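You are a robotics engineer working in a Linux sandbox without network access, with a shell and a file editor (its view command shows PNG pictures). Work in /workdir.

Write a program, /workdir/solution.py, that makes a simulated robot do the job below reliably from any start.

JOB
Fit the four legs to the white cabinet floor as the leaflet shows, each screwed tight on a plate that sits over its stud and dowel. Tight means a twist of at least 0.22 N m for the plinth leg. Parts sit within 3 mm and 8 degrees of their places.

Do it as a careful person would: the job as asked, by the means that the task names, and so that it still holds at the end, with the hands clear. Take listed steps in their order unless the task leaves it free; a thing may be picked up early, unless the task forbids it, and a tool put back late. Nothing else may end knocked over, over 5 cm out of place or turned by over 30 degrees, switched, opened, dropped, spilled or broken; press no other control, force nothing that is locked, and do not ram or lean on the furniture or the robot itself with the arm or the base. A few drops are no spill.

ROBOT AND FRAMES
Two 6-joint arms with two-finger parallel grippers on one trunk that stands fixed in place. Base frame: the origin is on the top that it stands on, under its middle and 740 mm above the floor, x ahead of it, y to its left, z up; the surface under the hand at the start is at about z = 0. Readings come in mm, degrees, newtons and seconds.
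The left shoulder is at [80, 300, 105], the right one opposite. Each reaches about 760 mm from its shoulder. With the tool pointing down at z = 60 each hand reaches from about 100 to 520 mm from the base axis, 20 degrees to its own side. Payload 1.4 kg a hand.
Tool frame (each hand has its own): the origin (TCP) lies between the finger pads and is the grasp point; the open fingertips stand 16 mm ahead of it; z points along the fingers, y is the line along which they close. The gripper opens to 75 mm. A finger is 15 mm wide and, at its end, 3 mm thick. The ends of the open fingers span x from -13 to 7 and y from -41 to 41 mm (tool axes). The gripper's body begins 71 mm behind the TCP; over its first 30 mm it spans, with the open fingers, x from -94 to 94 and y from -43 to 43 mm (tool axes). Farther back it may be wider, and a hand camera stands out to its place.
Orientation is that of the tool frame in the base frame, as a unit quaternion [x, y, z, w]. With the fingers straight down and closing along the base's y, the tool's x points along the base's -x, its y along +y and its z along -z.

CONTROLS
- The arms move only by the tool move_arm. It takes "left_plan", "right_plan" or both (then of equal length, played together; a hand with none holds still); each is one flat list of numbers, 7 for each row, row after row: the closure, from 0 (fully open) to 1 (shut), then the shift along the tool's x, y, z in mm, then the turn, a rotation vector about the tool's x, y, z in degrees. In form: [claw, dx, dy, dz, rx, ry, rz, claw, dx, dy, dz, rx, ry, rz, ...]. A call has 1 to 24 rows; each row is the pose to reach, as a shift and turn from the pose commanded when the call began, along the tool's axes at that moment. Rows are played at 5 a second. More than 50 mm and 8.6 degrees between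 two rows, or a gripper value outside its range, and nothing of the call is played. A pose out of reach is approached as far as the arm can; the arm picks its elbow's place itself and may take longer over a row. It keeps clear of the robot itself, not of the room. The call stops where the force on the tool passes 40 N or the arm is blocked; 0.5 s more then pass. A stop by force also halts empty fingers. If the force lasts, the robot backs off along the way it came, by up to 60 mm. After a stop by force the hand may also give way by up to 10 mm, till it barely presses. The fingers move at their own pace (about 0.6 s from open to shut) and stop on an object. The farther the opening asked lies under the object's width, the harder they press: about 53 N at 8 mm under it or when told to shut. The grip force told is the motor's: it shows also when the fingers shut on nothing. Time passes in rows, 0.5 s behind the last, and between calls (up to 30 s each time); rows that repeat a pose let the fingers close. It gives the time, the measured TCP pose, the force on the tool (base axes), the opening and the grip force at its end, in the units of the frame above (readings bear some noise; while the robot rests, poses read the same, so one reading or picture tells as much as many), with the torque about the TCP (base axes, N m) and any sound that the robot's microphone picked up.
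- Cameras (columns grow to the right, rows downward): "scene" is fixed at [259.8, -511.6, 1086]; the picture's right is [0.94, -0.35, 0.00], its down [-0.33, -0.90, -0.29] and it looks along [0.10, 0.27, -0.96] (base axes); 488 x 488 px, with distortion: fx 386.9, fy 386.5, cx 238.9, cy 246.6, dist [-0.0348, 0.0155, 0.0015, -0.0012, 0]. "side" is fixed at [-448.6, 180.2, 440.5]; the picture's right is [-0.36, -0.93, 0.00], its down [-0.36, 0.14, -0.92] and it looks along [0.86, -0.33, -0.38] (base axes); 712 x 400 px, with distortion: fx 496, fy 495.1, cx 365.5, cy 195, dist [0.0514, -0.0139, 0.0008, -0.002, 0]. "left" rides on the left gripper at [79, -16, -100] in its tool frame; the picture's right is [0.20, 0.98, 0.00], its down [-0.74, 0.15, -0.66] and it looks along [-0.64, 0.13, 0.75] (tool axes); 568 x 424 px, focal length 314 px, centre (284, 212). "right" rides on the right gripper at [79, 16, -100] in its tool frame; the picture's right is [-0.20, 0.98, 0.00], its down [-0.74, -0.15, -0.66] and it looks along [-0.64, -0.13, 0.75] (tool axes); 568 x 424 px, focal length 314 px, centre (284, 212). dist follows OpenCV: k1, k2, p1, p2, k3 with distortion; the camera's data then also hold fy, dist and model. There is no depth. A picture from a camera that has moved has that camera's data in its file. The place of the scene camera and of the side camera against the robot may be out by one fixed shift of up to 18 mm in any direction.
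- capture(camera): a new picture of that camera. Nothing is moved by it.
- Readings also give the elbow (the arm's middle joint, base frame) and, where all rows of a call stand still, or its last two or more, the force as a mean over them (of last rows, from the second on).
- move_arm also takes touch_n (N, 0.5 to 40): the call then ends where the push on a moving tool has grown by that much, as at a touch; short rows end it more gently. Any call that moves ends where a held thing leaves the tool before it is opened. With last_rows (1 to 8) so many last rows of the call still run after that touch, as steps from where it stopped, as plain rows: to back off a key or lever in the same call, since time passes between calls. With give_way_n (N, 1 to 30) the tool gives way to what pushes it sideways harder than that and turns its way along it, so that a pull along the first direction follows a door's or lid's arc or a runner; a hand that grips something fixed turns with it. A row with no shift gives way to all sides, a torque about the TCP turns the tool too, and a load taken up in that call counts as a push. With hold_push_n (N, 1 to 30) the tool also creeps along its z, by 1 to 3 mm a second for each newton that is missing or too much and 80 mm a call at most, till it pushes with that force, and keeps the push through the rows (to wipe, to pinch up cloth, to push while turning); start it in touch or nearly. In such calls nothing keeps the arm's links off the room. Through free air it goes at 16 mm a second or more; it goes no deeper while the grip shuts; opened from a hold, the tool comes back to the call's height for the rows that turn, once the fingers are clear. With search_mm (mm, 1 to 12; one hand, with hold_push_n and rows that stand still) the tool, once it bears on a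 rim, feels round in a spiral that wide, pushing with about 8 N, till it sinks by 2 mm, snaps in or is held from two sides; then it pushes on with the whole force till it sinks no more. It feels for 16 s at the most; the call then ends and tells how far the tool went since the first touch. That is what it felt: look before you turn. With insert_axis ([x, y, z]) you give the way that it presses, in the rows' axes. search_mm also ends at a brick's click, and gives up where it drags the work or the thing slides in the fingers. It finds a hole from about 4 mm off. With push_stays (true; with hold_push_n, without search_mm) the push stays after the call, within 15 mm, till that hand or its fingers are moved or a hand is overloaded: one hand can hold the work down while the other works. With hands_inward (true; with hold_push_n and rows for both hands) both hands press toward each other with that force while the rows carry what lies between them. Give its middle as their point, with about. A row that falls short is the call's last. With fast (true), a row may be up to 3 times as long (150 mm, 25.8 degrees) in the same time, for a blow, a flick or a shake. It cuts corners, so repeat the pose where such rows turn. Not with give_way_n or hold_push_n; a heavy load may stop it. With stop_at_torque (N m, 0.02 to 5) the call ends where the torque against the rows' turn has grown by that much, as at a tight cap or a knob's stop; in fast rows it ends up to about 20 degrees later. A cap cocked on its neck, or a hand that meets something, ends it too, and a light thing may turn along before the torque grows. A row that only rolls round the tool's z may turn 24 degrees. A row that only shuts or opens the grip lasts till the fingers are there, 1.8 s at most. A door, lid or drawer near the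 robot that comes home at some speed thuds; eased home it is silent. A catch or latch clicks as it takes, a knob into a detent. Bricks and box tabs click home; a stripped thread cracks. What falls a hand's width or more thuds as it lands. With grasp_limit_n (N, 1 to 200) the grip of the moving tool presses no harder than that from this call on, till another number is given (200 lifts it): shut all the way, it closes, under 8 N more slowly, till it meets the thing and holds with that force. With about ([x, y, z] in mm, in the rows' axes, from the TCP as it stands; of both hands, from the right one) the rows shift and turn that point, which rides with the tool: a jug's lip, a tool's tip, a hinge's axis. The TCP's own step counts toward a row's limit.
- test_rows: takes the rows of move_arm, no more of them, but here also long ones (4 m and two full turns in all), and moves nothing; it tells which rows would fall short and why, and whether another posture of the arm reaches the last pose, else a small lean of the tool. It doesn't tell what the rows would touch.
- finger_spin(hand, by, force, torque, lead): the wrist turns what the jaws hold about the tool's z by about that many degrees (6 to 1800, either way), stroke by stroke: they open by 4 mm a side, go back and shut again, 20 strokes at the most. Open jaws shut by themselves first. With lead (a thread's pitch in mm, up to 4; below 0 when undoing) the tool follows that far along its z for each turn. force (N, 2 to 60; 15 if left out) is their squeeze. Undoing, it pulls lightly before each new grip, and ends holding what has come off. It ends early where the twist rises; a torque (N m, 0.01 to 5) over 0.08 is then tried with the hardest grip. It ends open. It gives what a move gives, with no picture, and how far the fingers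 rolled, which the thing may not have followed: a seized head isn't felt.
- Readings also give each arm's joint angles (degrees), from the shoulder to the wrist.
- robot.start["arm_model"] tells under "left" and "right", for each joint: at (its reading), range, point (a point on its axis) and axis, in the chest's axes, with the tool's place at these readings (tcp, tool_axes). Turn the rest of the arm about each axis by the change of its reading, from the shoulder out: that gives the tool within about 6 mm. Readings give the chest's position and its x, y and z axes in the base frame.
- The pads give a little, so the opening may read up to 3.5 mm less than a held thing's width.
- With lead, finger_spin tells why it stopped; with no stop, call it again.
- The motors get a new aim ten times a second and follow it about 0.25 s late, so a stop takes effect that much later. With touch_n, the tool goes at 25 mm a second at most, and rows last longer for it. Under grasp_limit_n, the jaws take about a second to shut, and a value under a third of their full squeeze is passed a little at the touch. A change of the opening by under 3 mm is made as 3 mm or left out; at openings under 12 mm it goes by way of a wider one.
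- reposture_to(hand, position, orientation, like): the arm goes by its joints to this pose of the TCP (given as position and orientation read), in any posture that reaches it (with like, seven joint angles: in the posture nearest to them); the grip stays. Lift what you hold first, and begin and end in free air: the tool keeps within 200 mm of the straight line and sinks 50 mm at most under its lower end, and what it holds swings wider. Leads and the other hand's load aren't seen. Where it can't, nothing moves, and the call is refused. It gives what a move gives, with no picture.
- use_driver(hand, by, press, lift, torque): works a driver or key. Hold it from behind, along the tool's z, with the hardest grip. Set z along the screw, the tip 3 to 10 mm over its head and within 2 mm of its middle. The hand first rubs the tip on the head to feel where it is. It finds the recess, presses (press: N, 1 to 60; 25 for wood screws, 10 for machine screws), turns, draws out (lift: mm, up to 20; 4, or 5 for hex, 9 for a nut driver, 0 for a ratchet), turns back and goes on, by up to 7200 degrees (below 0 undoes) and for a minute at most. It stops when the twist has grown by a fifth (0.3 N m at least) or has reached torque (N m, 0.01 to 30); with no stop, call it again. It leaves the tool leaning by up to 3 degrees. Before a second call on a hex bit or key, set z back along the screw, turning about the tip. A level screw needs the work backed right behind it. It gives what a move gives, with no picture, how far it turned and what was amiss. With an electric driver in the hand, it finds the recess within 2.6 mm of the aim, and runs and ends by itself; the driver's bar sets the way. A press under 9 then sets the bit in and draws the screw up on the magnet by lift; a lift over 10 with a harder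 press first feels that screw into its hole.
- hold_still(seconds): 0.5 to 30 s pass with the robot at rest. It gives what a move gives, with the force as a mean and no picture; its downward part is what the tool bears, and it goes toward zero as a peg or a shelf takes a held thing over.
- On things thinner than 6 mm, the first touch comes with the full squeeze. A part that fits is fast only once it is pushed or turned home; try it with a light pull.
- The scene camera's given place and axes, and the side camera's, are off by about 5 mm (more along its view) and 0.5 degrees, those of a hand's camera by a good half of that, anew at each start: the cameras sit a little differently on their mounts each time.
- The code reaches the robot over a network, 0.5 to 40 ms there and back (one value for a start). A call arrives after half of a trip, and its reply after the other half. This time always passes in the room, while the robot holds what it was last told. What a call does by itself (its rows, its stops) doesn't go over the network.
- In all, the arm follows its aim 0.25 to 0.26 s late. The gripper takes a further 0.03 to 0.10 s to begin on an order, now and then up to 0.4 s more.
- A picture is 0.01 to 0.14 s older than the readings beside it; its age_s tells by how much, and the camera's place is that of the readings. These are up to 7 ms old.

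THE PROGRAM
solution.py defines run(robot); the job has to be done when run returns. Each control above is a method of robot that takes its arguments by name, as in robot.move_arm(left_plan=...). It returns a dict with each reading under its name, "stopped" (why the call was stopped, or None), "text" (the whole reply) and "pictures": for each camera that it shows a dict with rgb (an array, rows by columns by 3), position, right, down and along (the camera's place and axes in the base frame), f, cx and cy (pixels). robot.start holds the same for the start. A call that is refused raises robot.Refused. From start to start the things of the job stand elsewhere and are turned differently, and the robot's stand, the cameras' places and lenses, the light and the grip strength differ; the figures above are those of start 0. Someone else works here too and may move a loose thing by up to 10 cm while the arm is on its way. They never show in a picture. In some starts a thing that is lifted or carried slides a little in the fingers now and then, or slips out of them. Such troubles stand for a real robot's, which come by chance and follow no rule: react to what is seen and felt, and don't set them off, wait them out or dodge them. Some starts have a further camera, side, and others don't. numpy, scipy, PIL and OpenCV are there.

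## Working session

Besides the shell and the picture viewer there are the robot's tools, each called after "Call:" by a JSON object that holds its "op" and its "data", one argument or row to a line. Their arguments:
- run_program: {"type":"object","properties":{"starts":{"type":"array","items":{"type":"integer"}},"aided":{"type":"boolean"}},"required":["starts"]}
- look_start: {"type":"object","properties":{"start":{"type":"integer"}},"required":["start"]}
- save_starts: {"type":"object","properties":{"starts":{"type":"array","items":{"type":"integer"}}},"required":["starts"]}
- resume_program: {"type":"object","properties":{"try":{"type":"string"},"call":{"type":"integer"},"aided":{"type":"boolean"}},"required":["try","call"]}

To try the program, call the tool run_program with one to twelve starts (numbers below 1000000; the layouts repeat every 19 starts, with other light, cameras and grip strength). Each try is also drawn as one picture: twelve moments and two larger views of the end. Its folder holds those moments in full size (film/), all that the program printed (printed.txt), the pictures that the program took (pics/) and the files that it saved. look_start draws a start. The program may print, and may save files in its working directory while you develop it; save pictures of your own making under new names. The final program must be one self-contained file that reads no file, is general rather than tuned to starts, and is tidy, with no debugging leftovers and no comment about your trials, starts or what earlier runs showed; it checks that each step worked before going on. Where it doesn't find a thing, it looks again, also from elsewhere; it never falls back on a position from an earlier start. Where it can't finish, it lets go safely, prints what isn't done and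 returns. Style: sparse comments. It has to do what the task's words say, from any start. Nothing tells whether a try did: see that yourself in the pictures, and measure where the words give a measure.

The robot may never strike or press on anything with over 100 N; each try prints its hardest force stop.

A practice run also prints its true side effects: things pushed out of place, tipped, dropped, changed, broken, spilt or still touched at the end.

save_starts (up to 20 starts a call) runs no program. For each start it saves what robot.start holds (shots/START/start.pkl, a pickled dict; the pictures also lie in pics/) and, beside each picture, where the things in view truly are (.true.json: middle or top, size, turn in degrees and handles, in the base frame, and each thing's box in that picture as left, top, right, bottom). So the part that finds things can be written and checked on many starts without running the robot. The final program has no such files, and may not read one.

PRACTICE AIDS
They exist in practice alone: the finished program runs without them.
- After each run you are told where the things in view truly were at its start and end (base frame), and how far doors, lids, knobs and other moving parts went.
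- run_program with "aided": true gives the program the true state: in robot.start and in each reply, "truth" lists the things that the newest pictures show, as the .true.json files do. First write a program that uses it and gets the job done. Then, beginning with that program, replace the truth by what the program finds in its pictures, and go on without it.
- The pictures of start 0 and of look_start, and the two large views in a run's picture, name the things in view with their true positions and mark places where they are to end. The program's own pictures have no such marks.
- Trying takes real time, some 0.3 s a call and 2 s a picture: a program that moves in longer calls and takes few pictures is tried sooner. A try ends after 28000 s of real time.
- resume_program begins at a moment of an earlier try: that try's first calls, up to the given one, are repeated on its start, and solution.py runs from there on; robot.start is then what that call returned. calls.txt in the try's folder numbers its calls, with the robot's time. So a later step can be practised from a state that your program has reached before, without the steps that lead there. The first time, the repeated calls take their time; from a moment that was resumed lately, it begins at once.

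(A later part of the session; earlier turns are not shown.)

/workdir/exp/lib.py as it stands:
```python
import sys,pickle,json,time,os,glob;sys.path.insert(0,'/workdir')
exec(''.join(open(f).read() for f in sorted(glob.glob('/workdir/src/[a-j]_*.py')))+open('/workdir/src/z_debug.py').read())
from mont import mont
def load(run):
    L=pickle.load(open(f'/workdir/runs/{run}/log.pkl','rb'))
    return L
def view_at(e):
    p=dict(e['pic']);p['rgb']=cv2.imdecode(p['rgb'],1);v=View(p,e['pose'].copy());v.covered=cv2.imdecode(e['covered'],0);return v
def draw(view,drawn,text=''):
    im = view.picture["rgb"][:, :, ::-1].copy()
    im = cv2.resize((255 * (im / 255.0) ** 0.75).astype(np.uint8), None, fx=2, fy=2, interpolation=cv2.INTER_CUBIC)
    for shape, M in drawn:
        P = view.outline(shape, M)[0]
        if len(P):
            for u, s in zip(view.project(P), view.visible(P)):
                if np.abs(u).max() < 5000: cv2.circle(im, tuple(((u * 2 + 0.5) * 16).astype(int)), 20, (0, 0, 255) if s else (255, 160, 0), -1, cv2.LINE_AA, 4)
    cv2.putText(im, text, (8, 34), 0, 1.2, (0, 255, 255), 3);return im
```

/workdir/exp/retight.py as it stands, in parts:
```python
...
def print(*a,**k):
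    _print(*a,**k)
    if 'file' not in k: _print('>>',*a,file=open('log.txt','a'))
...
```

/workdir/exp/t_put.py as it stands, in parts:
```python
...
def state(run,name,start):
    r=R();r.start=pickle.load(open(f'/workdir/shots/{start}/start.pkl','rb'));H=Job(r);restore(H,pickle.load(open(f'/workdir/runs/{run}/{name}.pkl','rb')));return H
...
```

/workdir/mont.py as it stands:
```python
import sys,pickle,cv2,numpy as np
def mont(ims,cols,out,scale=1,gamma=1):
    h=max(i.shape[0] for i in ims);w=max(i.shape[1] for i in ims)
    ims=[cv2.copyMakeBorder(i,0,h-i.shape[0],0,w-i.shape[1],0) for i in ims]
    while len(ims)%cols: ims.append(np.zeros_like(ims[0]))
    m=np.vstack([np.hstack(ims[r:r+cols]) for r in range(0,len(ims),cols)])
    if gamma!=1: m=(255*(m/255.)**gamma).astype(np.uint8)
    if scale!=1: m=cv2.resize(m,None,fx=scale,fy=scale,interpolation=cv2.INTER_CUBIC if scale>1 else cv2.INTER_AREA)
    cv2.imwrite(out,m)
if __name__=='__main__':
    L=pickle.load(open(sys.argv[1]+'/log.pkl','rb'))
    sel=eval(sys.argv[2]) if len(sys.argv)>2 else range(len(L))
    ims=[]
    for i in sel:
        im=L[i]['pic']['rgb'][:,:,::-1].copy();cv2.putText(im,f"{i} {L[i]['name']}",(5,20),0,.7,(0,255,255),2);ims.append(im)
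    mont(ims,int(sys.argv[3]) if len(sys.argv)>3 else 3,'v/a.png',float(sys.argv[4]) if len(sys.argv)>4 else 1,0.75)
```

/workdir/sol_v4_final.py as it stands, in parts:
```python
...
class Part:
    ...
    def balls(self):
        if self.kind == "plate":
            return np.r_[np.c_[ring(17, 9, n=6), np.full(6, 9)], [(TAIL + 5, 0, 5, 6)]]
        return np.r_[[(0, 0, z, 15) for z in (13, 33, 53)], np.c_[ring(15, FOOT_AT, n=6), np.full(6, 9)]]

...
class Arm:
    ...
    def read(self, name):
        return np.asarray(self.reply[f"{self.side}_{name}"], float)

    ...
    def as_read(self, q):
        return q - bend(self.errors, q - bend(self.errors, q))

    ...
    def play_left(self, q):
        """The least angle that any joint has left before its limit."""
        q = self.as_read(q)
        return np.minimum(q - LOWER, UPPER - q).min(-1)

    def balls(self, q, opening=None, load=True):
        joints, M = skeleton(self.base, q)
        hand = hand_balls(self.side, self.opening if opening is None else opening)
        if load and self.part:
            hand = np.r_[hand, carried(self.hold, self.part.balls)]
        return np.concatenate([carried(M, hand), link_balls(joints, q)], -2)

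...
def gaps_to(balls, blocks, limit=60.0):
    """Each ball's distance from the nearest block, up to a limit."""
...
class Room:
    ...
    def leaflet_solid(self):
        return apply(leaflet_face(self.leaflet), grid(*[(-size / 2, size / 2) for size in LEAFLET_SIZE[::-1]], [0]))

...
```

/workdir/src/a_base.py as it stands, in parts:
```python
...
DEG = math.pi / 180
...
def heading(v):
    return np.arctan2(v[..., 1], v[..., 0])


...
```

```bash
cd /workdir && cat src/h_fit.py src/i_job.py; ./lg.sh 032_start204 220 | head -70
```

```text
# ---------------------------------------------------------------- fitting the parts

THREAD_DEPTH = 4.5      # a leg set on its stud stands this far above its final height
TIGHT = 0.7             # N m as read: the 0.22 that are asked for, the wrist's friction, and a margin


class Fitter(Handler):
    """Puts plates and legs on their seats."""

    def over_seat(self, arm, seat, target, height):
        """Bring the part over its seat. Gives its final pose as the hand's camera has it."""
        self.go_to(arm, raised(target, height + 14) @ inv(arm.hold))
        for _ in range(3):
            hold = arm.hold
            board = self.sight_board(arm, self.measure_hold(arm))
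            if norm(between(hold, arm.hold)[3:]) < 3 * DEG and board is not None:
                break
            arm.line(raised(target, height + 18) @ inv(arm.hold))
        tool = target @ inv(arm.hold)
        if np.isinf(self.planner.strain(arm, arm.part, tool[None], arm.width + 12, 4, in_and_out=False)[0]):
            raise Failed(f"the {arm.part.kind} has slid too far to be fitted")
        if board is None:
            return target
        return frame(target[:3, :3], target[:3, 3] + (board @ SEATS[seat] - self.room.board @ SEATS[seat])[:3, 3])

    def land(self, arm, tip, aside, start, end):
        """Lower the part beside a pose from one height over it towards another; gives the height that it gets to."""
        arm.settle(shift(*aside, start) @ tip @ inv(arm.hold), 0.7, 0.6, 4)
        return self.lower(arm, tip[2, 3] + end, 9) - tip[2, 3]

    def feel_top(self, arm, expected):
        """Set the part's face, beside its hole, on the stud; gives its pose with the hole at the stud's top."""
        error = self.land(arm, expected, 7 * arm.pose[:2, 1], 8, -9)
        debug("felt", arm.side, None, (), error, arm.read("ft_force"))
        if abs(error) > 7:
            raise Failed("the stud was not felt where it should be")
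        self.ease(arm, 6)
        self.measure_hold(arm)
        return raised(expected, error)

    def find_stud(self, arm, goal, top):
        """Set the part down on the stud, whose top is so far above the goal, till its hole takes the stud.
        Gives the goal at the height that was felt."""
        spots = grid(*[np.arange(-4.5, 4.6, 0.25)] * 2)
        likely, drift = (1 + norm(spots) ** 2 / 3) ** -2, np.zeros(2)
        within = norm(spots[:, None] - spots) < 1
        felt_with = None
        for attempt in range(32):
            if felt_with is None or abs((inv(felt_with) @ arm.hold)[2, 3]) > 1.8:
                felt_with = arm.hold
                tip = self.feel_top(arm, raised(goal, top))
                continue
            aim = spots[(within @ likely).argmax()] - drift
            height = self.land(arm, tip, aim, 3.5, -5.5)
            landed = (arm.load - tip)[:2, 3]
            debug("stud", arm.side, None, (), attempt, aim + drift, landed, height, arm.read("ft_force"))
            if height < -3.5:
                self.measure_hold(arm)
                if arm.load[2, 3] - tip[2, 3] < -3:
                    return raised(tip, -top)
            likely *= 1 - 0.85 * np.exp(-norm(spots - landed) ** 4)
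            drift += 0.4 * (landed - aim - drift)
            self.ease(arm, 6 - min(height, 0))
            if attempt % 3 == 0:
                self.measure_hold(arm)
        raise Failed(f"the {arm.part.kind} did not go over its stud")

    def seat_plate(self, move):
        arm, plate = move.arm, move.part
        goal = self.find_stud(arm, self.over_seat(arm, move.seat, move.target, STUD_HEIGHT), STUD_HEIGHT)
        for turn in np.array([0, 2.5, -2.5, 5, -5, 0, 8, -8]) * DEG:
            self.lower(arm, goal[2, 3] + 14)
            self.ease(arm, 0)
            upright = frame(spin(2, turn) @ goal[:3, :3], arm.load[:3, 3])
            arm.settle(upright @ inv(arm.hold), 3, 0.7, 2)
            self.lower(arm, goal[2, 3] - 3)
            self.measure_hold(arm)
            height = arm.load[2, 3] - goal[2, 3]
            debug("dowel", arm.side, None, (), turn / DEG, between(goal, arm.load) / spread(1, 1), arm.read("ft_force"), point(inv(arm.load), goal[:3, 3]) @ arm.hold[:3, :3].T)
            if height < 3:
                break
            self.ease(arm, max(14 - height, 3))
        else:
            raise Failed("the plate did not go down over its dowel")
        self.ease(arm)
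        plate.pose = goal
        self.let_go(arm, 58)
        if self.seen_at(arm, plate) is None:
            self.room.loose.append(plate)
            raise Failed("the plate does not sit right")
        plate.pose = move.target
        self.room.fitted["plate"][move.seat] = plate

    def seen_at(self, arm, part):
        """Where the hand's camera has a part that should sit on a seat, or None if it does not."""
        view = self.look_at(arm, part)
        fit = snap(view, part, spread(3, (1, 1, 3)), self.rng)
        off = between(part.pose, rolled_like(fit.pose, part.pose) if part.kind == "leg" else fit.pose)
        debug("check", arm.side, view, [(part.shape, fit.pose)], fit.match, fit.seen, off / spread(1, 1))
        highest = 5 if part.kind == "plate" or part.tight else 5 + THREAD_DEPTH
        if fit.match < 0.5 or norm(off[:2]) > 7 or off[2] > highest or norm(off[3:]) > 6 * DEG:
            return None
        return shift(*off[:2], 0) @ part.pose

    def seat_leg(self, move):
        arm, top = move.arm, STUD_HEIGHT - PLATE_HEIGHT
        try:
            goal = self.find_stud(arm, self.over_seat(arm, move.seat, move.target, top + 6), top)
            height = self.lower(arm, goal[2, 3], 7) - goal[2, 3]
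        except Dropped:
            if norm((arm.load - move.target)[:2, 3]) < 15:
                self.leave_on_stud(move)
            raise
        debug("thread", arm.side, None, (), between(goal, arm.load) / spread(1, 1), point(inv(arm.load), goal[:3, 3]) @ arm.hold[:3, :3].T)
        if height > THREAD_DEPTH + 3:
            raise Failed("the leg did not go down to its thread")
        axis = frame(goal[:3, :3], np.r_[(goal + arm.load)[:2, 3] / 2, goal[2, 3]])
        self.leave_on_stud(move)
        self.screw(move, axis, inv(arm.hold))

    def leave_on_stud(self, move):
        """From here on the leg is only turned, not lifted, as long as it is seen there."""
        move.arm.part, move.part.pose, move.part.failures = None, move.target, 0
        self.room.fitted["leg"][move.seat] = move.part

    def retighten(self, move):
        """Take hold again of a leg that was left on its thread, and go on screwing it."""
        arm, leg = move.arm, move.part
        arm.gap, leg.pose = move.grip.gap, move.target
        self.go_to(arm, backed_off(leg.pose @ move.take, BACK_OFF))
        if (axis := self.seen_at(arm, leg)) is None:
            arm.bad_poses.append(leg.pose @ move.take)
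            if leg.failures > 1:
                del self.room.fitted["leg"][move.seat]
            raise Failed("the leg is not seen on its stud")
        self.close_on(arm, raised(axis, 2) @ move.take, move.grip)
        self.screw(move, axis, move.take)

    def screw(self, move, axis, tool):
        """Turn the leg clockwise stroke by stroke, till it is tight and stays so under a fresh grip."""
        arm, leg = move.arm, move.part
        start, span = self.planner.stroke(arm, leg, axis, move.take)
        if span < 40 * DEG:
            raise Failed("the hand has no room to turn the leg")
        first = (start + 45 * DEG) % (2 * math.pi) - 45 * DEG
        angle, end, total, was_tight = 0.0, first - span, 0.0, False
        debug("stroke", arm.side, None, (), start / DEG, span / DEG, first / DEG)
        while True:
            reached, tight = self.turn_leg(arm, raised(axis, -1), tool, angle, end, was_tight)
            total += angle - reached
            if tight: debug("tight", arm.side, None, (), total / DEG, (angle - reached) / DEG, arm.read("torque"), arm.reply["t"])
            if tight and was_tight and angle - reached < 30 * DEG:
                break
            if total > 2000 * DEG:
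                arm.part, arm.width, arm.hold = self.room.fitted["leg"].pop(move.seat), FOOT_WIDTH, inv(tool)
                raise Failed("the leg turns without getting tight")
            tool, angle, was_tight = move.take, first, tight
            self.ease(arm, 0)
            arm.set_gap(70)
            arm.play(raised(axis, 2) @ about_z(steps_between(reached, first)) @ tool)
            arm.settle(raised(axis, 2) @ about_z(first) @ tool, 2, 1.5, 3)
            arm.set_gap(0)
            if not FOOT_WIDTH - 6 < arm.opening < FOOT_WIDTH + 3:
                raise Failed("the fingers missed the leg's foot")
        self.ease(arm, 0)
        self.let_go(arm, 70)
        if self.seen_at(arm, Part("leg", axis, tight=True)) is None:
            raise Failed("the leg does not sit right")
        leg.tight = True

    def turn_leg(self, arm, axis, tool, angle, end, gently):
        """One stroke. Gives the angle reached, and whether the leg resisted there as a tight one does."""
        while angle > end + 2 * DEG:
            way = axis @ about_z(steps_between(angle, end)) @ tool
            if not gently and arm.play(way, touching=True, stop_at_torque=0.4):
                return end, False
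            gently = False
            for _ in range(6):
                aimed = heading((inv(axis) @ arm.aim @ inv(tool))[:3, 0])
                angle -= (angle - aimed + 1) % (2 * math.pi) - 1 + 2.5 * DEG
                if angle < end - 12 * DEG:
                    break
                arm.play([axis @ about_z(angle) @ tool], touching=True)
                arm.reply = self.robot.hold_still(seconds=0.5)
                twist = arm.read("torque")[2] + np.cross(arm.pose[:3, 3] - axis[:3, 3], arm.read("ft_force"))[2] / 1000
                debug("twist", arm.side, None, (), twist, heading((inv(axis) @ arm.pose @ inv(tool))[:3, 0]) / DEG)
                if twist > TIGHT:
                    return angle, True
        return angle, False


def steps_between(start, end, step=7 * DEG):
    return np.linspace(start, end, math.ceil(abs(end - start) / step) + 2)[1:]


# ---------------------------------------------------------------- the job

class Job(Fitter):
    def work(self):
        self.first_look()
        for kind in KINDS:
            for _ in range(60):
                if not self.room.missing(kind) and not self.room.slack_legs():
                    break
                move = self.next_move(kind)
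                try:
                    self.carry_out(move)
                except (Failed, self.robot.Refused) as trouble:
                    print(f"Trying again: {trouble}.")
                    move.part.failures += 1
                    self.free_hand(move.arm)
                    self.take_stock()
            else:
                raise Failed(f"too many tries with the {kind}s")

    def next_move(self, kind):
        looks = self.further_looks()
        while not (move := self.planner.next_move(kind)):
            if next(looks, "none left"):
                raise Failed(f"no further {kind} was found within reach")
        debug("MOVE", move.arm.side, None, (), kind, move.part.middle.round(), f"cost {move.cost:.1f} tilt {move.grip.tilt / DEG:.0f} h {move.grip.height:.0f} seat {move.seat}", move.target[:3, 3].round(), "t", max(a.reply["t"] for a in self.arms))
        save(self, "s%04d" % max(a.reply["t"] for a in self.arms))
        return move

    def carry_out(self, move):
        arm = move.arm
        planned_blind = not arm.calibrated
        self.make_ready(arm)
        if planned_blind:
            return
        if move.part in self.room.slack_legs().values():
            self.retighten(move)
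        elif not self.take(move):
            return
        elif move.grip in FLANGE_GRIPS:
            self.turn_over(arm, move.target)
        elif move.seat is None:
            self.put_down(arm, move.target, move.grip.gap)
        elif move.part.kind == "plate":
            self.seat_plate(move)
        else:
            self.seat_leg(move)

    def free_hand(self, arm):
        """Put down whatever the hand holds, and draw it back."""
        for _ in range(3):
            if arm.part and arm.opening > arm.width - 9:
                try:
                    arm.line(lifted(arm, arm.pose), 10)
                    self.measure_hold(arm)
                    if (place := self.planner.resting_place(arm)) is not None:
                        self.put_down(arm, place, arm.width + 20)
                except (Failed, self.robot.Refused) as trouble:
                    print(f"While putting a part down: {trouble}.")
        self.let_go(arm, min(max(arm.opening, 45) + 15, FULL_OPENING))

    def finish(self):
        for arm in self.arms:
            try:
                if arm.part or arm.gap == 0:
                    self.free_hand(arm)
                if self.room.board is not None:
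                    self.park(arm)
            except (Failed, self.robot.Refused) as trouble:
                print(f"The {arm.side} arm is not parked: {trouble}.")
        undone = [f"{self.room.missing(kind)} {kind}(s) not fitted" for kind in KINDS if self.room.missing(kind)]
        undone += [f"the leg on seat {seat + 1} not tight" for seat in self.room.slack_legs()]
        print(f"Not done: {', '.join(undone)}." if undone else "All four legs are tight on their plates.")


def run(robot):
    job = Job(robot)
    try:
        job.work()
    except (Failed, robot.Refused) as trouble:
        print(f"Giving up: {trouble}.")
    finally:
        job.finish()
 MOVE right plate [182. -85.   9.] cost 6.1 tilt 0 h 13 seat 1 [ 334. -415.   18.] t 10.80
 calibrated right [33.87 10.01 -0.67  0.41 -0.59  0.35  5.56 -1.78  1.32  0.06  0.25  0.24 -2.75  0.78  4.32 -0.14 -0.09 -0.05] 2.37
 MOVE right plate [182. -85.   9.] cost 3.1 tilt 0 h 13 seat 1 [ 334. -415.   18.] t 47.00
 arrive right [ 0.67 -0.48 -0.01 -0.07  0.34 -0.08]
9 locate right plate 0.95 1.00 [-3.09  0.39  1.03] [1.   1.02]
 grip right 36.00 [0.03 0.56 0.11 0.01 0.11 0.3 ] [-0.09  0.95  0.45  0.11 -0.03  0.19] [-0.4  0.1  1.2]
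 felt right -0.78 [1.7 0.5 7.8]
 stud right 1 [0. 0.] [-0.42  0.32] -6.34 [ 1.4 -0.4  2.1]
 dowel right 0.00 [-0.9  -0.35  0.26 -0.94 -0.09 -0.2 ] [2.9 1.3 9.6] [-0.69 -0.68  0.24]
17 check right 0.87 1.00 [ 0.61  0.28  0.53  0.17 -0.3  -0.93]
 MOVE right plate [ 445. -523.    9.] cost 3.1 tilt 0 h 13 seat 0 [ 333. -191.   18.] t 96.90
 arrive right [-1.   -0.48  0.29 -0.17 -0.1  -0.11]
18 locate right plate 0.03 1.00 [-8.9   1.27  0.64] [1.   0.63]
>> Trying again: the plate is not where it was seen.
 MOVE right plate [ 363. -518.    9.] cost 3.4 tilt 0 h 13 seat 0 [ 333. -191.   18.] t 113.30
 arrive right [ 1.46  0.99 -1.16  0.09  0.28  0.35]
20 locate right plate 0.98 1.00 [ 3.49 -1.33  2.5 ] [1.   2.49]
 grip right 36.80 [ 0.72 -0.87 -0.18  0.03 -0.26  0.  ] [ 1.1  -1.07 -0.25 -0.07 -0.31 -0.09] [ 0.3 -1.9  1. ]
 felt right -3.01 [ 2.4 -0.4  8.6]
 stud right 1 [0. 0.] [ 1.49 -0.95] -5.32 [0.1 0.2 0.9]
 dowel right 0.00 [ 1.55 -0.88  0.37 -0.15 -0.21 -0.58] [ 1.2 -0.1  8.2] [1.77 0.04 0.42]
28 check right 0.87 1.00 [ 1.71 -0.73  0.79 -0.29 -0.11  0.5 ]
 MOVE right plate [451.  69.   9.] cost 4.0 tilt -10 h 14 seat 3 [ 190. -416.   18.] t 161.20
 arrive right [ 1.85  0.69  0.63 -0.07 -0.06  0.09]
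29 locate right plate 0.93 1.00 [-3.13  4.38 -0.22] [ 1.   -0.23]
 grip right 49.00 [-0.35 -0.4  -2.15 -0.14 -0.06 -0.09] [-0.08 -0.55  0.94  0.2  -0.09  0.28] [-2.5 -3.9 -1.3]
 grip right 37.20 [ 0.31  0.81  3.45  0.09 -0.1  -0.18] [-0.12  0.08  2.61  0.08 -0.08  0.15] [1.4 2.8 0.9]
 felt right -4.51 [-1.7  1.4 11.4]
 stud right 1 [0. 0.] [-0.89  0.02] -7.65 [-0.7  0.7  1.1]
 dowel right 0.00 [-1.42 -0.75  1.09  0.15 -1.18 -0.49] [-1.   6.3 13.9] [-1.34 -1.15  0.78]
37 check right 0.90 1.00 [ 0.26 -0.19  0.29 -0.14  0.01  0.09]
 MOVE right plate [ 432. -709.    9.] cost 6.9 tilt -30 h 15 seat 2 [ 189. -192.   18.] t 224.70
 STOP right stopped in row 13 (right hand): the arm was blocked;  228.70 [-12.8   7.5  -5. ] [-0.13 -0.23  0.  ] q [-36.8  56.7  31.9  76.2  29.6 -96.5] [ 456. -708.  126.]
 arrive right [ 8.57 -7.3   5.63 -2.82 -3.63 -0.2 ]
38 locate right plate 0.95 1.00 [  9.66 -11.75  11.06] [ 1.   11.05]
 MOVE right plate [ 441. -721.   20.] cost 8.1 tilt 30 h 15 seat None [ 322. -335.   18.] t 232.40
 STOP right stopped in row 12 (right hand): the force on the tool passed its limit at 40 N ;  236.30 [ 3.8 -4.   0.9] [-0.02 -0.09  0.  ] q [-41.6  59.8  33.9  71.7  23.8 -47.5] [ 421. -707.   67.]
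 arrive right [-3.97  2.55 -5.22  0.66  0.65 -0.07]
39 locate right plate 0.96 1.00 [-6.06  4.04 -2.43] [1.   8.62]
 grip right 36.80 [-1.39 -1.28 -1.16 -0.1   0.11  0.  ] [-1.81 -0.58 -0.3  -0.03  0.26  0.3 ] [ 3.3 -3.3  1.9]
 put right [-0.47  0.45  0.81  0.01 -0.09 -0.16] [ 2.  -1.8  7.9]
 MOVE right plate [ 321. -334.   27.] cost 3.8 tilt 0 h 13 seat 2 [ 189. -192.   18.] t 270.80
 arrive right [ 0.21 -0.12  0.04 -0.06 -0.04  0.05]
43 locate right plate 0.99 1.00 [-8.46  0.73 -0.59] [ 1.   17.41]
 STOP right stopped in row 1 (right hand): the force on the tool passed its limit at 40 N ;  282.60 [ 1.4 -0.8  2.1] [ 0.08  0.09 -0.04] q [ -9.9   1.8 122.   56.5  -0.   -9.8] [ 310. -334.   41.]
 grip right 37.60 [-0.21  0.95  0.22  0.19  0.01  0.44] [-0.88  0.81  0.86  0.07  0.35  0.56] [ 1.4 -0.8  2.1]
 felt right -2.63 [-0.3 -2.1 16.2]
 stud right 1 [0. 0.] [-0.61 -0.38] -7.43 [ 1.8 -2.7  3.1]
 dowel right 0.00 [-1.15 -0.75  0.7  -0.41 -0.06  0.03] [-0.8 -2.2 13.2] [0.25 1.35 0.7 ]
53 check right 0.85 1.00 [ 0.07 -0.41  0.63 -0.23  0.24  0.1 ]
 MOVE right leg [ 228. -534.   20.] cost 6.9 tilt 54 h 77 seat None [ 331. -303.   18.] t 319.10
 arrive right [-0.47  0.36 -1.53  0.02  0.21 -0.05]
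54 locate right leg 0.81 0.84 [ 3.42 -5.19  0.27] [ 0.13 15.24]
 grip right 46.20 [-0.04 -0.66  0.08 -0.22  0.07 -0.06] [ 0.15 -1.19 -0.98 -0.25 -0.07 -0.09] [0.6 0.7 0. ]
 put right [ 6.13 -0.84  0.02 -0.32 -1.41  0.07] [ 0.4 -0.1  4.6]
 MOVE right leg [ 336. -303.   60.] cost 3.8 tilt 0 h 77 seat 1 [ 334. -415.   36.] t 359.40
 arrive right [ 0.02 -0.19  0.24  0.15  0.27 -0.06]
58 locate right leg 0.89 1.00 [-1.36  0.66 -1.21] [ 1.   16.79]
 grip right 47.00 [-0.25  0.4   0.72 -0.23 -0.11  0.23] [-0.54 -0.21  0.05 -0.19  0.14  0.22] [0.6 0.1 1.5]
 felt right 0.91 [2.5 0.  8.4]
 stud right 1 [0. 0.] [ 1.61 -1.16] -0.29 [1.5 0.3 9.7]
 stud right 2 [0. 0.] [-0.42  0.94] -6.37 [-1.1  0.9 -1.2]
 thread right [-0.86  0.15  5.44 -0.62  0.27  0.26] [-0.28 -0.81  5.45]
 stroke right 360.00 180.00 0.00
 STOP right stopped in row 5 (right hand): the torque grew by the amount asked;  495.70 [1.9 0.4 1.3] [-0.3  -0.04 -0.18] q [-20.1   4.1 101.6  74.8   0.3 -58.5] [ 331. -416.  118.]
 tight right 1109.49 29.49 [0.1  0.13 0.75] 500.90
 tight right 1116.99 7.50 [0.48 0.58 0.71] 510.80
65 check right 0.82 1.00 [-0.27  0.23  0.43 -0.25  0.38  0.  ]
 MOVE right leg [408. -86.  20.] cost 6.8 tilt 61 h 77 seat None [ 331. -303.   18.] t 514.80
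 arrive right [-1.25  1.27 -0.2  -0.12 -0.04 -0.12]
```

```bash
cd /workdir && cat dm.py | head -20; python3 dm.py runs/032_start204 "[38,39,43,44]" 2 1; ls runs/032_start204 | head -5; ls runs/032_start204/*.pkl; grep -n "t *22[0-9]\.\|t *23[0-9]\." runs/032_start204/calls.txt | cut -c1-200 | head -30; head -3 runs/032_start204/calls.txt | cut -c1-200
```

```text
import sys,cv2,glob
from mont import mont
ims=[cv2.imread(f'{sys.argv[1]}/d{i:03d}.jpg') for i in eval(sys.argv[2])]
ims=[i for i in ims if i is not None]
mont(ims,int(sys.argv[3]) if len(sys.argv)>3 else 3,'v/a.png',float(sys.argv[4]) if len(sys.argv)>4 else .5)
calls.txt
d000.jpg
d001.jpg
d002.jpg
d003.jpg
runs/032_start204/log.pkl
runs/032_start204/s0010.pkl
runs/032_start204/s0047.pkl
runs/032_start204/s0096.pkl
runs/032_start204/s0113.pkl
runs/032_start204/s0161.pkl
runs/032_start204/s0224.pkl
runs/032_start204/s0232.pkl
runs/032_start204/s0270.pkl
runs/032_start204/s0319.pkl
runs/032_start204/s0359.pkl
runs/032_start204/s0514.pkl
runs/032_start204/s0549.pkl
runs/032_start204/s0708.pkl
runs/032_start204/s0746.pkl
runs/032_start204/s0907.pkl
runs/032_start204/s0944.pkl
1 2.8 s test_rows
2 6.8 s move_arm
3 6.8 s test_rows
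```

View /workdir/v/a.png

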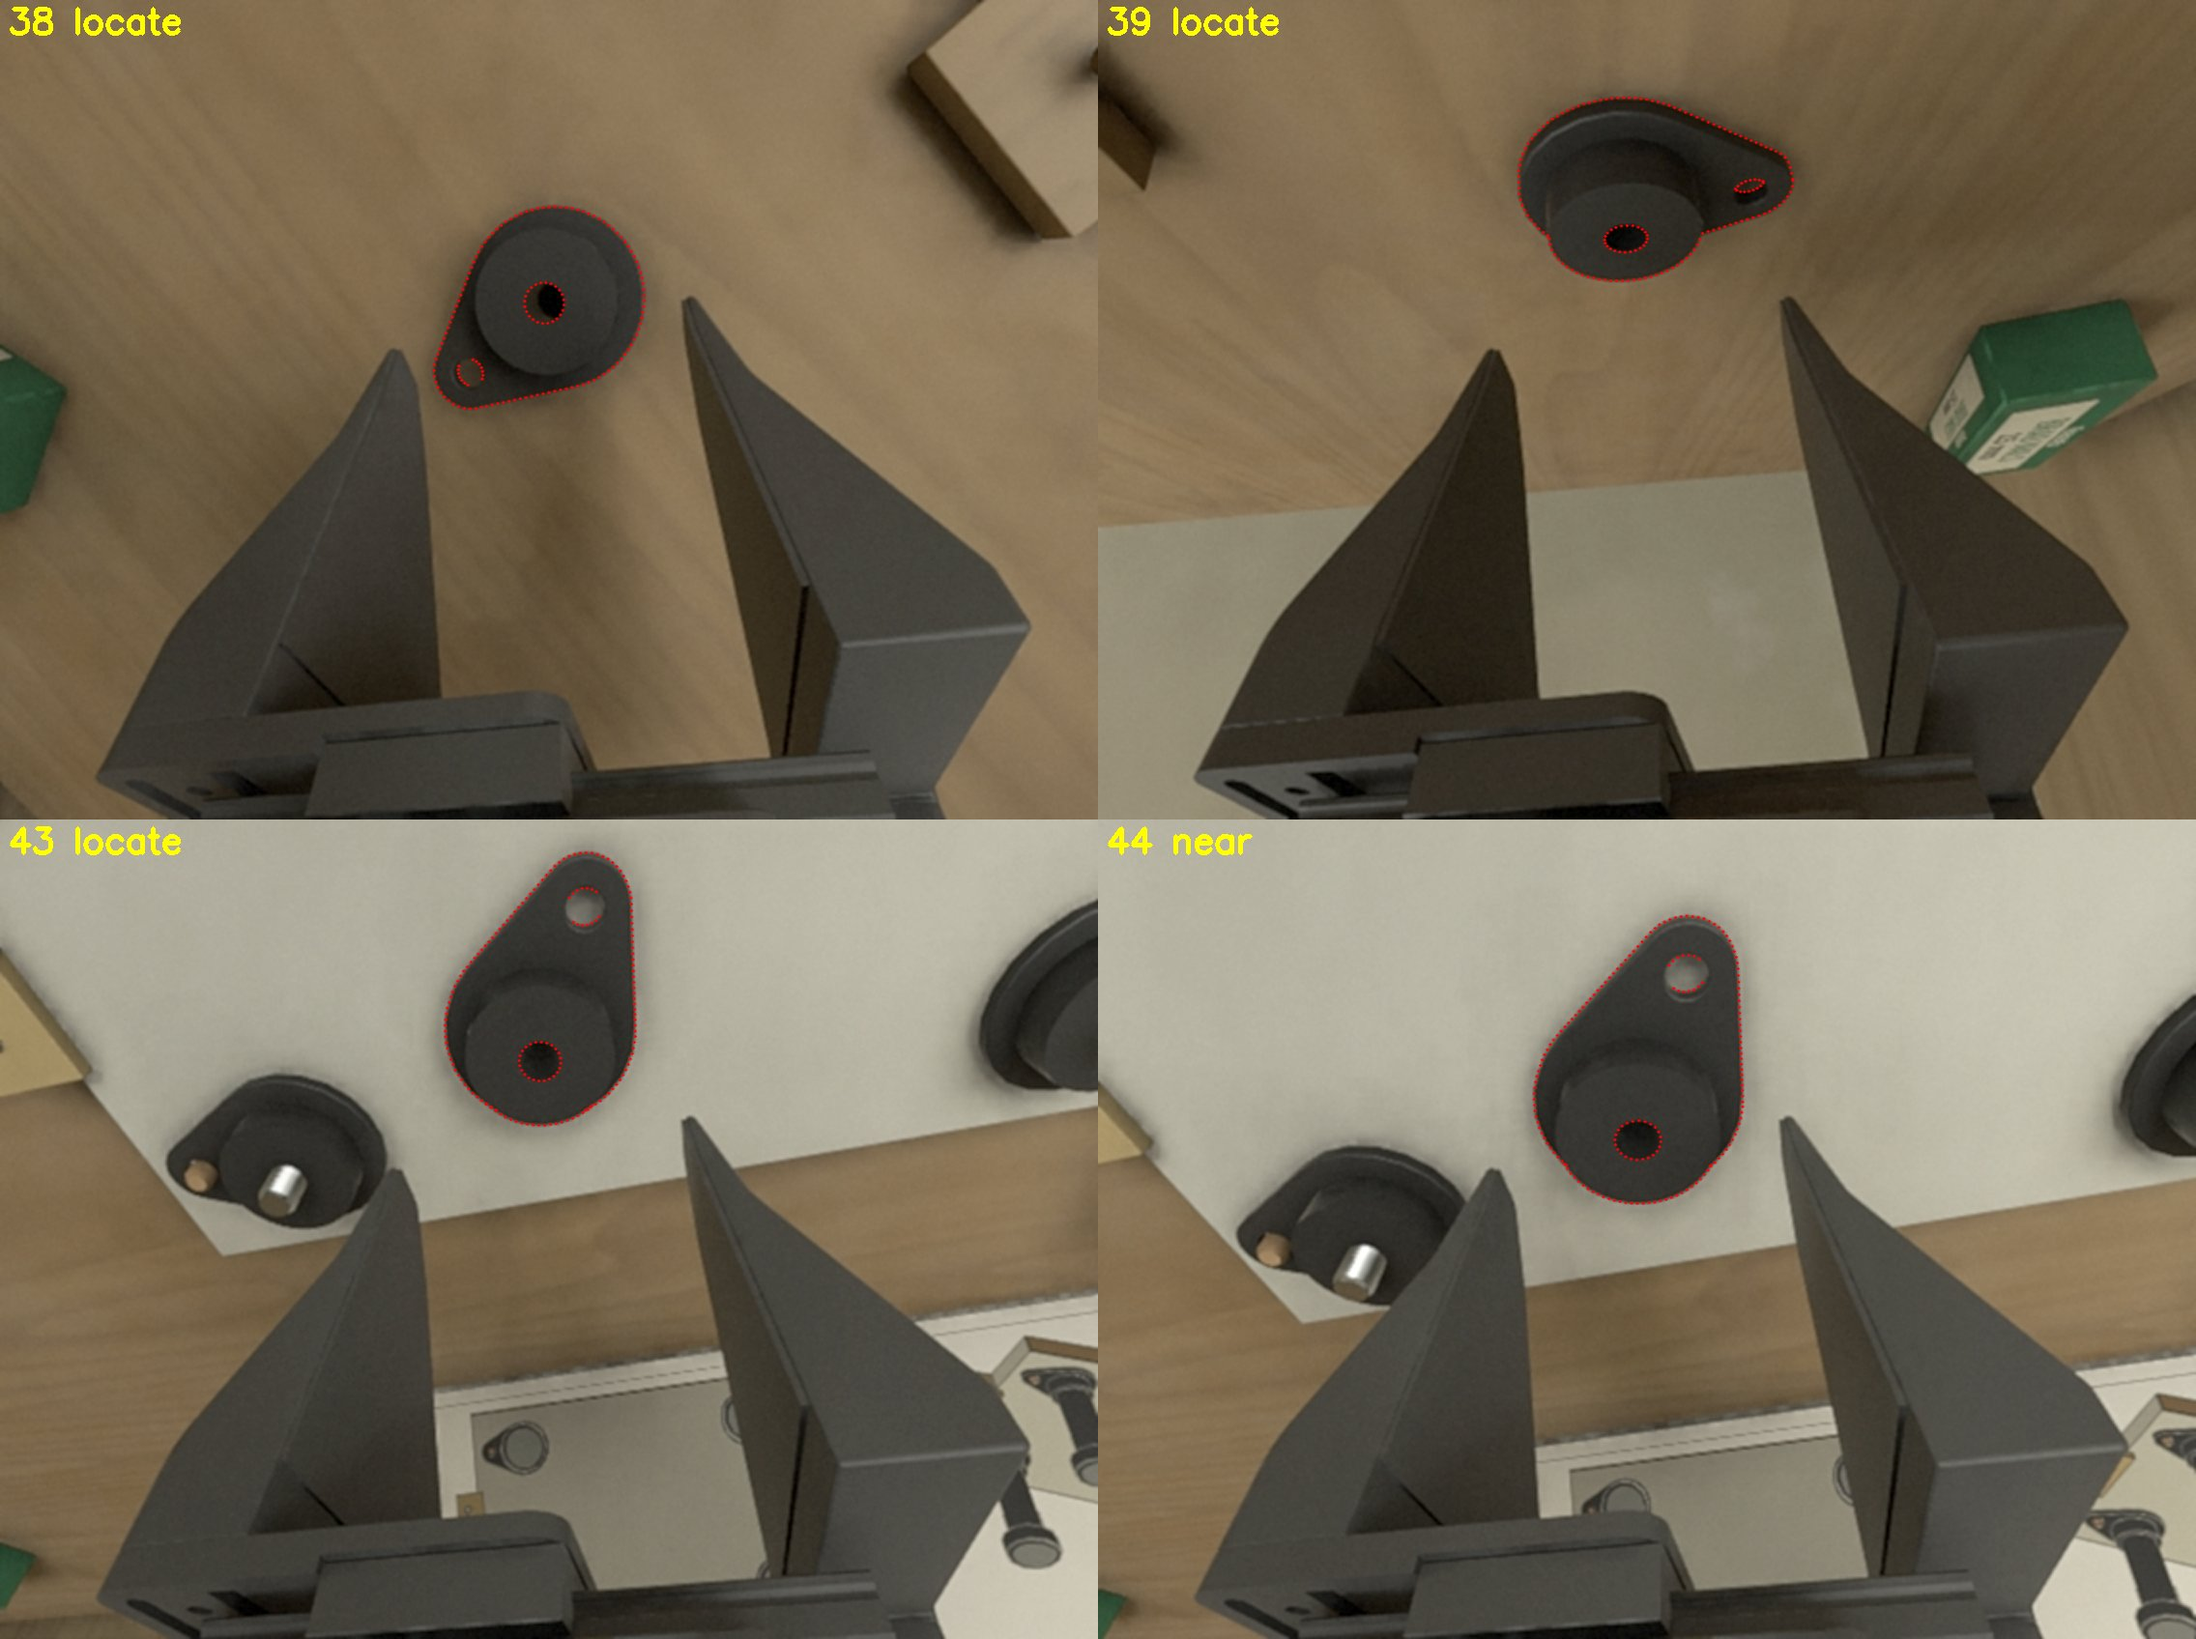

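```bash
cd /workdir && cat exp/t_put.py | head -30; cat src/z_debug.py; ls runs/032_start204/film runs/032_start204/pics | head -30; grep -nE "^[0-9]+ 2(2[4-9]|3[0-9])\.[0-9] s" runs/032_start204/calls.txt
```

```text
exec(open('/workdir/exp/lib.py').read())
debug=lambda *a:None
class R: pass
def state(run,name,start):
    r=R();r.start=pickle.load(open(f'/workdir/shots/{start}/start.pkl','rb'));H=Job(r);restore(H,pickle.load(open(f'/workdir/runs/{run}/{name}.pkl','rb')));return H
if __name__=='__main__':
    H=state('026_start4','s0974',4);m=H.planner.next_move('leg');a=m.arm
    print(a.side,m.cost,m.grip.tilt/DEG,m.target[:3,3],[p.middle for p in H.room.fitted['leg'].values()])
    blocks=H.room.blocks(a,[m.part],False)
    for h in (0,6,14,20,28,38,50,60):
        q=a.solve(raised(m.target,h)@m.take);b=a.balls(q,48,False);g=gaps_to(b,blocks);print(h,g.min(),g.argmin(),len(g),b[g.argmin()])


import pickle, time
np.set_printoptions(precision=2, suppress=True, linewidth=170)
LOG = []
def debug(name, side=None, view=None, drawn=(), *rest):
    n = ""
    if view is not None:
        n = len(LOG)
        im = view.picture["rgb"][:, :, ::-1].copy()
        im = cv2.resize((255 * (im / 255.0) ** 0.75).astype(np.uint8), None, fx=2, fy=2, interpolation=cv2.INTER_CUBIC)
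        for shape, M in drawn:
            P = view.outline(shape, M)[0]
            if len(P):
                for u, s in zip(view.project(P), view.visible(P)):
                    if np.abs(u).max() < 5000:
                        cv2.circle(im, tuple(((u * 2 + 0.5) * 16).astype(int)), 14, (0, 0, 255) if s else (255, 160, 0), -1, cv2.LINE_AA, 4)
        cv2.putText(im, f"{n} {name}", (8, 34), 0, 1.2, (0, 255, 255), 3)
        cv2.imwrite(f"d{n:03d}.jpg", im, [1, 85])
        LOG.append(dict(name=name, side=side, pic={k: (cv2.imencode(".png", v)[1] if k == "rgb" else v) for k, v in view.picture.items()},
                        pose=view.pose.copy(), covered=cv2.imencode(".png", view.covered)[1], drawn=[M for _, M in drawn]))
    print(n, name, side or "", *[f"{x:.2f}" if isinstance(x, float) else x for x in rest], flush=True, file=open("log.txt", "a"))
def dump(extra=None):
    pickle.dump(LOG, open("log.pkl", "wb"))
    if extra is not None: pickle.dump(extra, open("state.pkl", "wb"))
def st(arm,name,ref):
    P=arm.pose@arm.hold
    print(name,between(ref,P)/spread(1,1),'F',arm.read('ft_force'),'T',arm.read('torque'),'op',arm.opening,arm.reply['stopped'],'t',arm.reply['t'])
def words(arm): print('   >>',[l for l in arm.reply['text'].split('\n') if not l.startswith(('left_','right_','chest','t:'))])
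def save(H,name):
    P=lambda p:dict(p.__dict__)
    pickle.dump(dict(arms=[{k:v for k,v in a.__dict__.items() if k not in('robot','part')}|{'reply':{k:v for k,v in a.reply.items() if k!='pictures'}} for a in H.arms],board=H.room.board,leaflet=H.room.leaflet,
      loose=[P(p) for p in H.room.loose],fitted={k:{i:P(p) for i,p in v.items()} for k,v in H.room.fitted.items()},scene=H.scene_pose,held=[a.part and a.part.kind for a in H.arms],rng=H.rng.bit_generator.state),open(name+'.pkl','wb'))
def restore(H,d,r=None):
    for a,s,k in zip(H.arms,d['arms'],d['held']):
        a.__dict__.update(s);a.part=k and Part(k,a.pose@a.hold)
    H.room.board,H.room.leaflet,H.scene_pose=d['board'],d['leaflet'],d['scene'];H.rng.bit_generator.state=d['rng']
    H.room.loose=[Part(**p) for p in d['loose']];H.room.fitted={k:{i:Part(**p) for i,p in v.items()} for k,v in d['fitted'].items()}
runs/032_start204/film:
00_0s.png
01_42s.png
02_74s.png
03_120s.png
04_186s.png
05_255s.png
06_389s.png
07_511s.png
08_634s.png
09_782s.png
10_913s.png
11_1119s.png

runs/032_start204/pics:
000_left.json
000_left.png
000_right.json
000_right.png
000_scene.json
000_scene.png
000_side.json
000_side.png
006_scene.json
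006_scene.png
007_scene.json
007_scene.png
012_right.json
012_right.png
017_right.json
215:215 224.7 s hold_still
216:216 224.7 s capture
217:217 224.8 s test_rows
218:218 228.7 s move_arm
219:219 228.7 s test_rows
220:220 230.0 s move_arm
221:221 231.4 s move_arm
222:222 232.4 s hold_still
223:223 232.4 s capture
224:224 233.5 s test_rows
225:225 236.3 s move_arm
226:226 236.3 s test_rows
227:227 239.8 s move_arm
```

```bash
cd /workdir && grep -n "def leaflet_face" -A45 src/b_vision.py
```

```text
364:def leaflet_face(M):
365-    """The pose of the printed face, for a leaflet whose lower edge has its middle at M."""
366-    return M @ frame(spin(1, LEAFLET_LEAN - math.pi / 2)) @ shift(LEAFLET_SIZE[1] / 2, 0, 0)
367-
368-
369-def find_leaflet(view, board, rng):
370-    white = cv2.GaussianBlur(view.whiteness(), (0, 0), 1.5)
371-    rim, way = rectangle_rim(LEAFLET_SIZE[1] / 2, LEAFLET_SIZE[0] / 2, 12)
372-    inner, outer = (apply(leaflet_face(np.eye(4)), rim + d * way) for d in (6, -9))
373-    tries = [view.align(white, inner, outer, board @ shift(x, y, -BOARD_TOP), spread((25, 30, 0), (0, 0, 7)), rng)
374-             for x in (170, 230) for y in (-60, 0, 60)]
375-    return max(tries, key=lambda t: t[1])[0]
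```

```bash
cd /workdir && cat > exp/t_204.py <<'E'
exec(open('/workdir/exp/t_put.py').read().split("if __name__")[0])
H=state('032_start204','s0224',14);a=H.arms[1]
print('board',H.room.board[:3,3],'leaflet',H.room.leaflet[:3,3],heading(H.room.leaflet[:3,0])/DEG)
print(H.room.leaflet_solid())
blocks=H.room.blocks(a)
for q in ([-36.8,56.7,31.9,76.2,29.6,-96.5],[-41.6,59.8,33.9,71.7,23.8,-47.5]):
    q=np.array(q)*DEG;b=a.balls(q,62,False);g=gaps_to(b,blocks,200);print(g.min(),g.argmin(),len(g),b[g.argmin()]); print(b[-10:]); print(a.as_read(q)/DEG, a.play_left(q)/DEG)
E
python3 exp/t_204.py; python3 - <<'E'
import cv2,numpy as np
a=cv2.imread('/workdir/runs/032_start204/pics/000_scene.png');b=cv2.imread('/workdir/runs/032_start204/pics/007_scene.png')
cv2.imwrite('/workdir/v/a.png',cv2.resize(np.hstack([a,b]),None,fx=1.6,fy=1.6))
E
grep -n "SHORT" runs/032_start204/log.txt | head
```

```text
board [ 261.42 -303.09   18.  ] leaflet [ 483.88 -232.47    0.  ] 2.018380577260823
[[ 491.28 -442.34    0.  ]
 [ 476.49  -22.6     0.  ]
 [ 643.68 -436.97  264.14]
 [ 628.89  -17.23  264.14]]
81.686356 44 54 [ 154.84 -333.76  139.69   40.  ]
[[ 154.84 -333.76  139.69   40.  ]
 [ 199.02 -366.81  175.93   40.  ]
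 [ 243.19 -399.86  212.17   44.  ]
 [ 287.37 -432.9   248.41   52.  ]
 [ 336.11 -469.36  264.9    48.  ]
 [ 384.84 -505.82  281.39   42.  ]
 [ 433.58 -542.28  297.88   40.  ]
 [ 482.32 -578.74  314.37   42.  ]
 [ 497.85 -590.37  242.96   42.  ]
 [ 544.22 -625.05  258.69   36.  ]]
[-36.82  56.96  30.43  70.3   31.48 -97.39] 8.42564577668105
21.57331 2 54 [ 420.28 -684.43   40.2     2.  ]
[[ 152.27 -339.89  136.65   40.  ]
 [ 194.93 -377.76  169.85   40.  ]
 [ 237.59 -415.64  203.06   44.  ]
 [ 280.25 -453.52  236.26   52.  ]
 [ 326.68 -494.74  247.28   48.  ]
 [ 373.11 -535.96  258.29   42.  ]
 [ 419.54 -577.19  269.31   40.  ]
 [ 465.97 -618.41  280.32   42.  ]
 [ 479.92 -630.79  208.71   42.  ]
 [ 523.34 -669.34  223.84   36.  ]]
[-41.62  60.06  32.4   65.8   25.68 -48.39] 10.404348681448592
```

View /workdir/v/a.png

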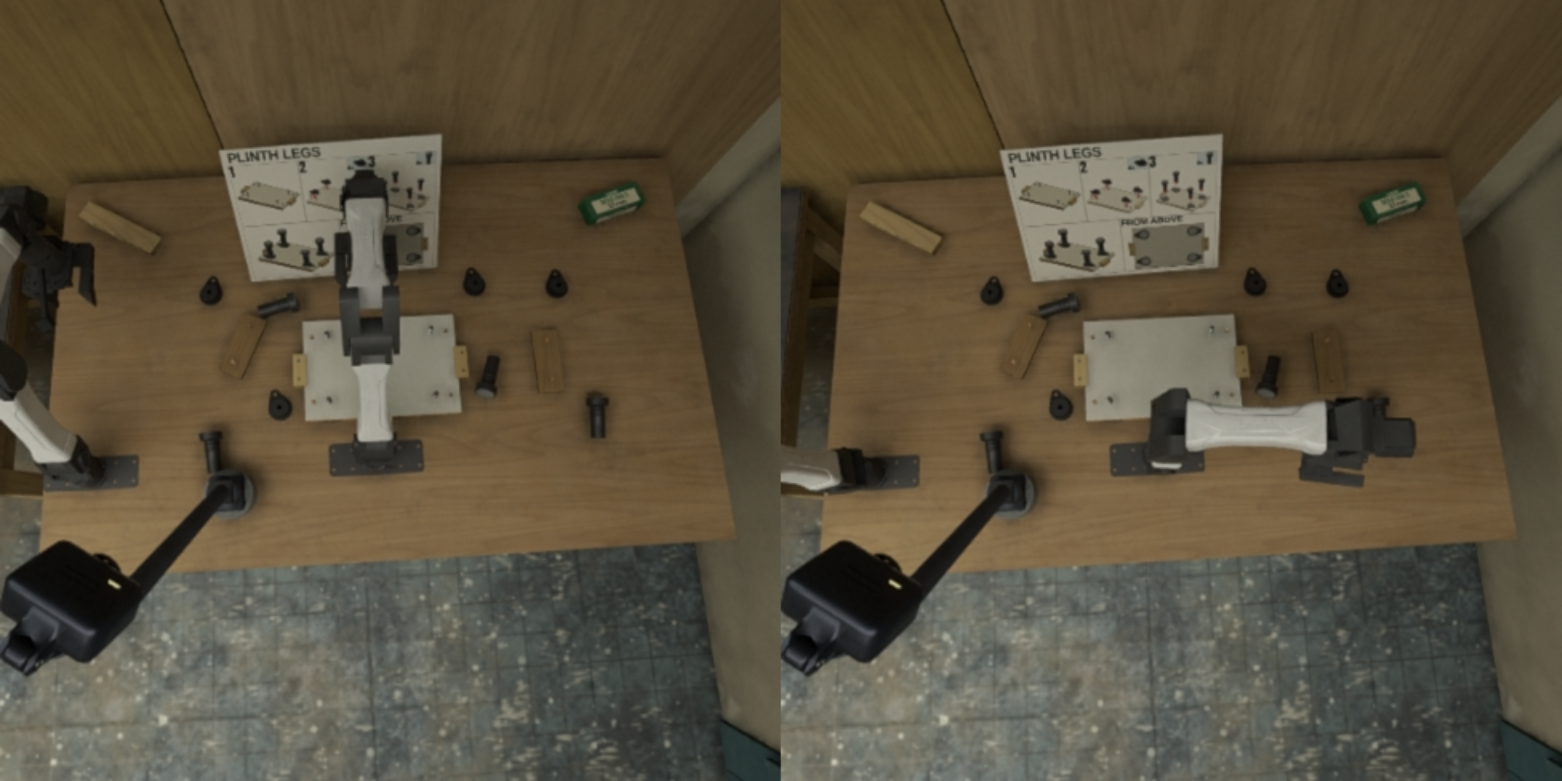

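```bash
cd /workdir && cat exp/stock.py exp/full.py; cat ed.py; cp -r src src_v4; cat >> exp/t_204.py <<'E'
print('q now',a.q/DEG)
E
python3 exp/t_204.py | tail -1; grep -h "STOP" runs/032_*/log.txt runs/02[0-9]_*/log.txt | grep -v "torque grew" | cut -c1-220
```

```text
_run=run
_print=print
def print(*a,**k):
    _print(*a,**k)
    if 'file' not in k: _print('>>',*a,file=open('log.txt','a'))
def run(robot):
    def first(self): restore(self,STATE);self.take_stock()
    Job.first_look=first
    try: _run(robot)
    finally: dump()

_run=run
_print=print
def print(*a,**k):
    _print(*a,**k)
    if 'file' not in k: _print('>>',*a,file=open('log.txt','a'))
def run(robot):
    if 'STATE' in globals(): Job.first_look=lambda self:restore(self,STATE)
    try: _run(robot)
    finally: dump()
def sub(f,a,b,n=1):
    f='/workdir/src/'+f if not f.startswith(('src/','exp/','/')) else f
    s=open(f).read();assert s.count(a)>=1,(f,a);assert n==0 or s.count(a)==n,(f,a,s.count(a));open(f,'w').write(s.replace(a,b))
def span(f,a,b,new):
    """replace from a up to (not including) b"""
    f='/workdir/src/'+f
    s=open(f).read();assert s.count(a)==1,(f,a,s.count(a));i=s.index(a);j=s.index(b,i+1) if b else len(s);open(f,'w').write(s[:i]+new+s[j:])
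q now [-18.99 -34.42 141.02  72.44  14.66 -93.93]
 STOP right stopped in row 13 (right hand): the arm was blocked;  228.70 [-12.8   7.5  -5. ] [-0.13 -0.23  0.  ] q [-36.8  56.7  31.9  76.2  29.6 -96.5] [ 456. -708.  126.]
 STOP right stopped in row 12 (right hand): the force on the tool passed its limit at 40 N ;  236.30 [ 3.8 -4.   0.9] [-0.02 -0.09  0.  ] q [-41.6  59.8  33.9  71.7  23.8 -47.5] [ 421. -707.   67.]
 STOP right stopped in row 1 (right hand): the force on the tool passed its limit at 40 N ;  282.60 [ 1.4 -0.8  2.1] [ 0.08  0.09 -0.04] q [ -9.9   1.8 122.   56.5  -0.   -9.8] [ 310. -334.   41.]
 STOP right stopped in row 3 (right hand): the arm was blocked;  948.40 [-0.1  0.5  0.6] [-0.21  0.34  0.06] q [35.3 25.1 74.8 80.2 17.1 89.4] [379. -86. 116.]
 STOP right stopped in row 6 (right hand): the held thing left the tool; the commanded pose is now the measured one 527.30 [-0.2 -1.8 -0.2] [ 0.01  0.01 -0.02]
 STOP right stopped in row 4 (right hand): the held thing left the tool; the commanded pose is now the measured one 549.60 [0.8 0.4 0.3] [ 0.02 -0.01  0.03]
 STOP right stopped in row 4 (right hand): the held thing left the tool; the commanded pose is now the measured one 749.20 [-1.1 -1.  -0.2] [ 0.01 -0.01 -0.02]
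 STOP left stopped in row 4 (left hand): the held thing left the tool; the commanded pose is now the measured one 975.70 [-0.2 -0.1  0.3] [-0.01  0.   -0.05]
 STOP right stopped in row 12 (right hand): the arm was blocked (hand on something outside); the commanded pose is now the measured one 208.80 [-10.2   7.7  -3.4] [-0.05 -0.03  0.01]
 STOP left stopped in row 1 (left hand): the force on the tool passed its limit at 40 N (the readings are from after the stop); the commanded pose is now the measured one 123.90 [2.2 0.  2.3] [ 0.06  0.08 -0.05]
 STOP left stopped in row 4 (left hand): the held thing left the tool; the commanded pose is now the measured one 405.20 [-1.1 -0.3  0. ] [-0.01  0.01  0.01]
 STOP left stopped in row 4 (left hand): the held thing left the tool; the commanded pose is now the measured one 869.00 [2.7 1.7 0.4] [-0.02  0.07  0.01]
 STOP left stopped in row 7 (left hand): the held thing left the tool; the commanded pose is now the measured one 1093.60 [-0.5 -0.7  0.1] [-0.01 -0.05  0.02]
 STOP left stopped in row 3 (left hand): the force on the tool passed its limit at 42 N (the readings are from after the stop); the commanded pose is now the measured one 207.80 [-0.3 -0.9  5.4] [-0.02  0.04  0.02]
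 STOP left stopped in row 4 (left hand): the held thing left the tool; the commanded pose is now the measured one 113.20 [-0.2  0.6  0.1] [-0.01  0.02  0.01]
 STOP right stopped in row 24 (right hand): the arm was blocked;  2721.10 [0.3 1.4 0.1] [ 0.03  0.01 -0.1 ] q [ 30.1 -26.1 125.   81.    0.5  55.3] [ 177. -193.  118.]
 STOP left stopped in row 9 (left hand): the held thing left the tool;  735.00 [-0.6 -0.3  0.2] [-0.02  0.01  0.  ] q [-21.5 -18.9 110.9  77.5  -4.5 -36.2] [222. 201. 162.]
 STOP left stopped in row 7 (left hand): the held thing left the tool;  931.60 [ 0.6 -1.   0.8] [-0.01 -0.01 -0.03] q [-29.2   9.6  84.7  76.9  -3.8 -32.8] [339. 128. 161.]
 STOP left stopped in row 2 (left hand): the arm was blocked (hand on something outside);  1012.70 [1.8 0.1 1.9] [ 0.42 -0.03 -0.04] q [-27.5   0.1 115.1  33.2  55.7  62.6] [334.  26. 137.]
 STOP right stopped in row 13 (right hand): the arm was blocked;  332.90 [-10.4   7.1  -3.8] [-0.14 -0.1  -0.01] q [-37.1  54.9  36.7  76.5  29.2 -98.4] [ 431. -703.  115.]
```

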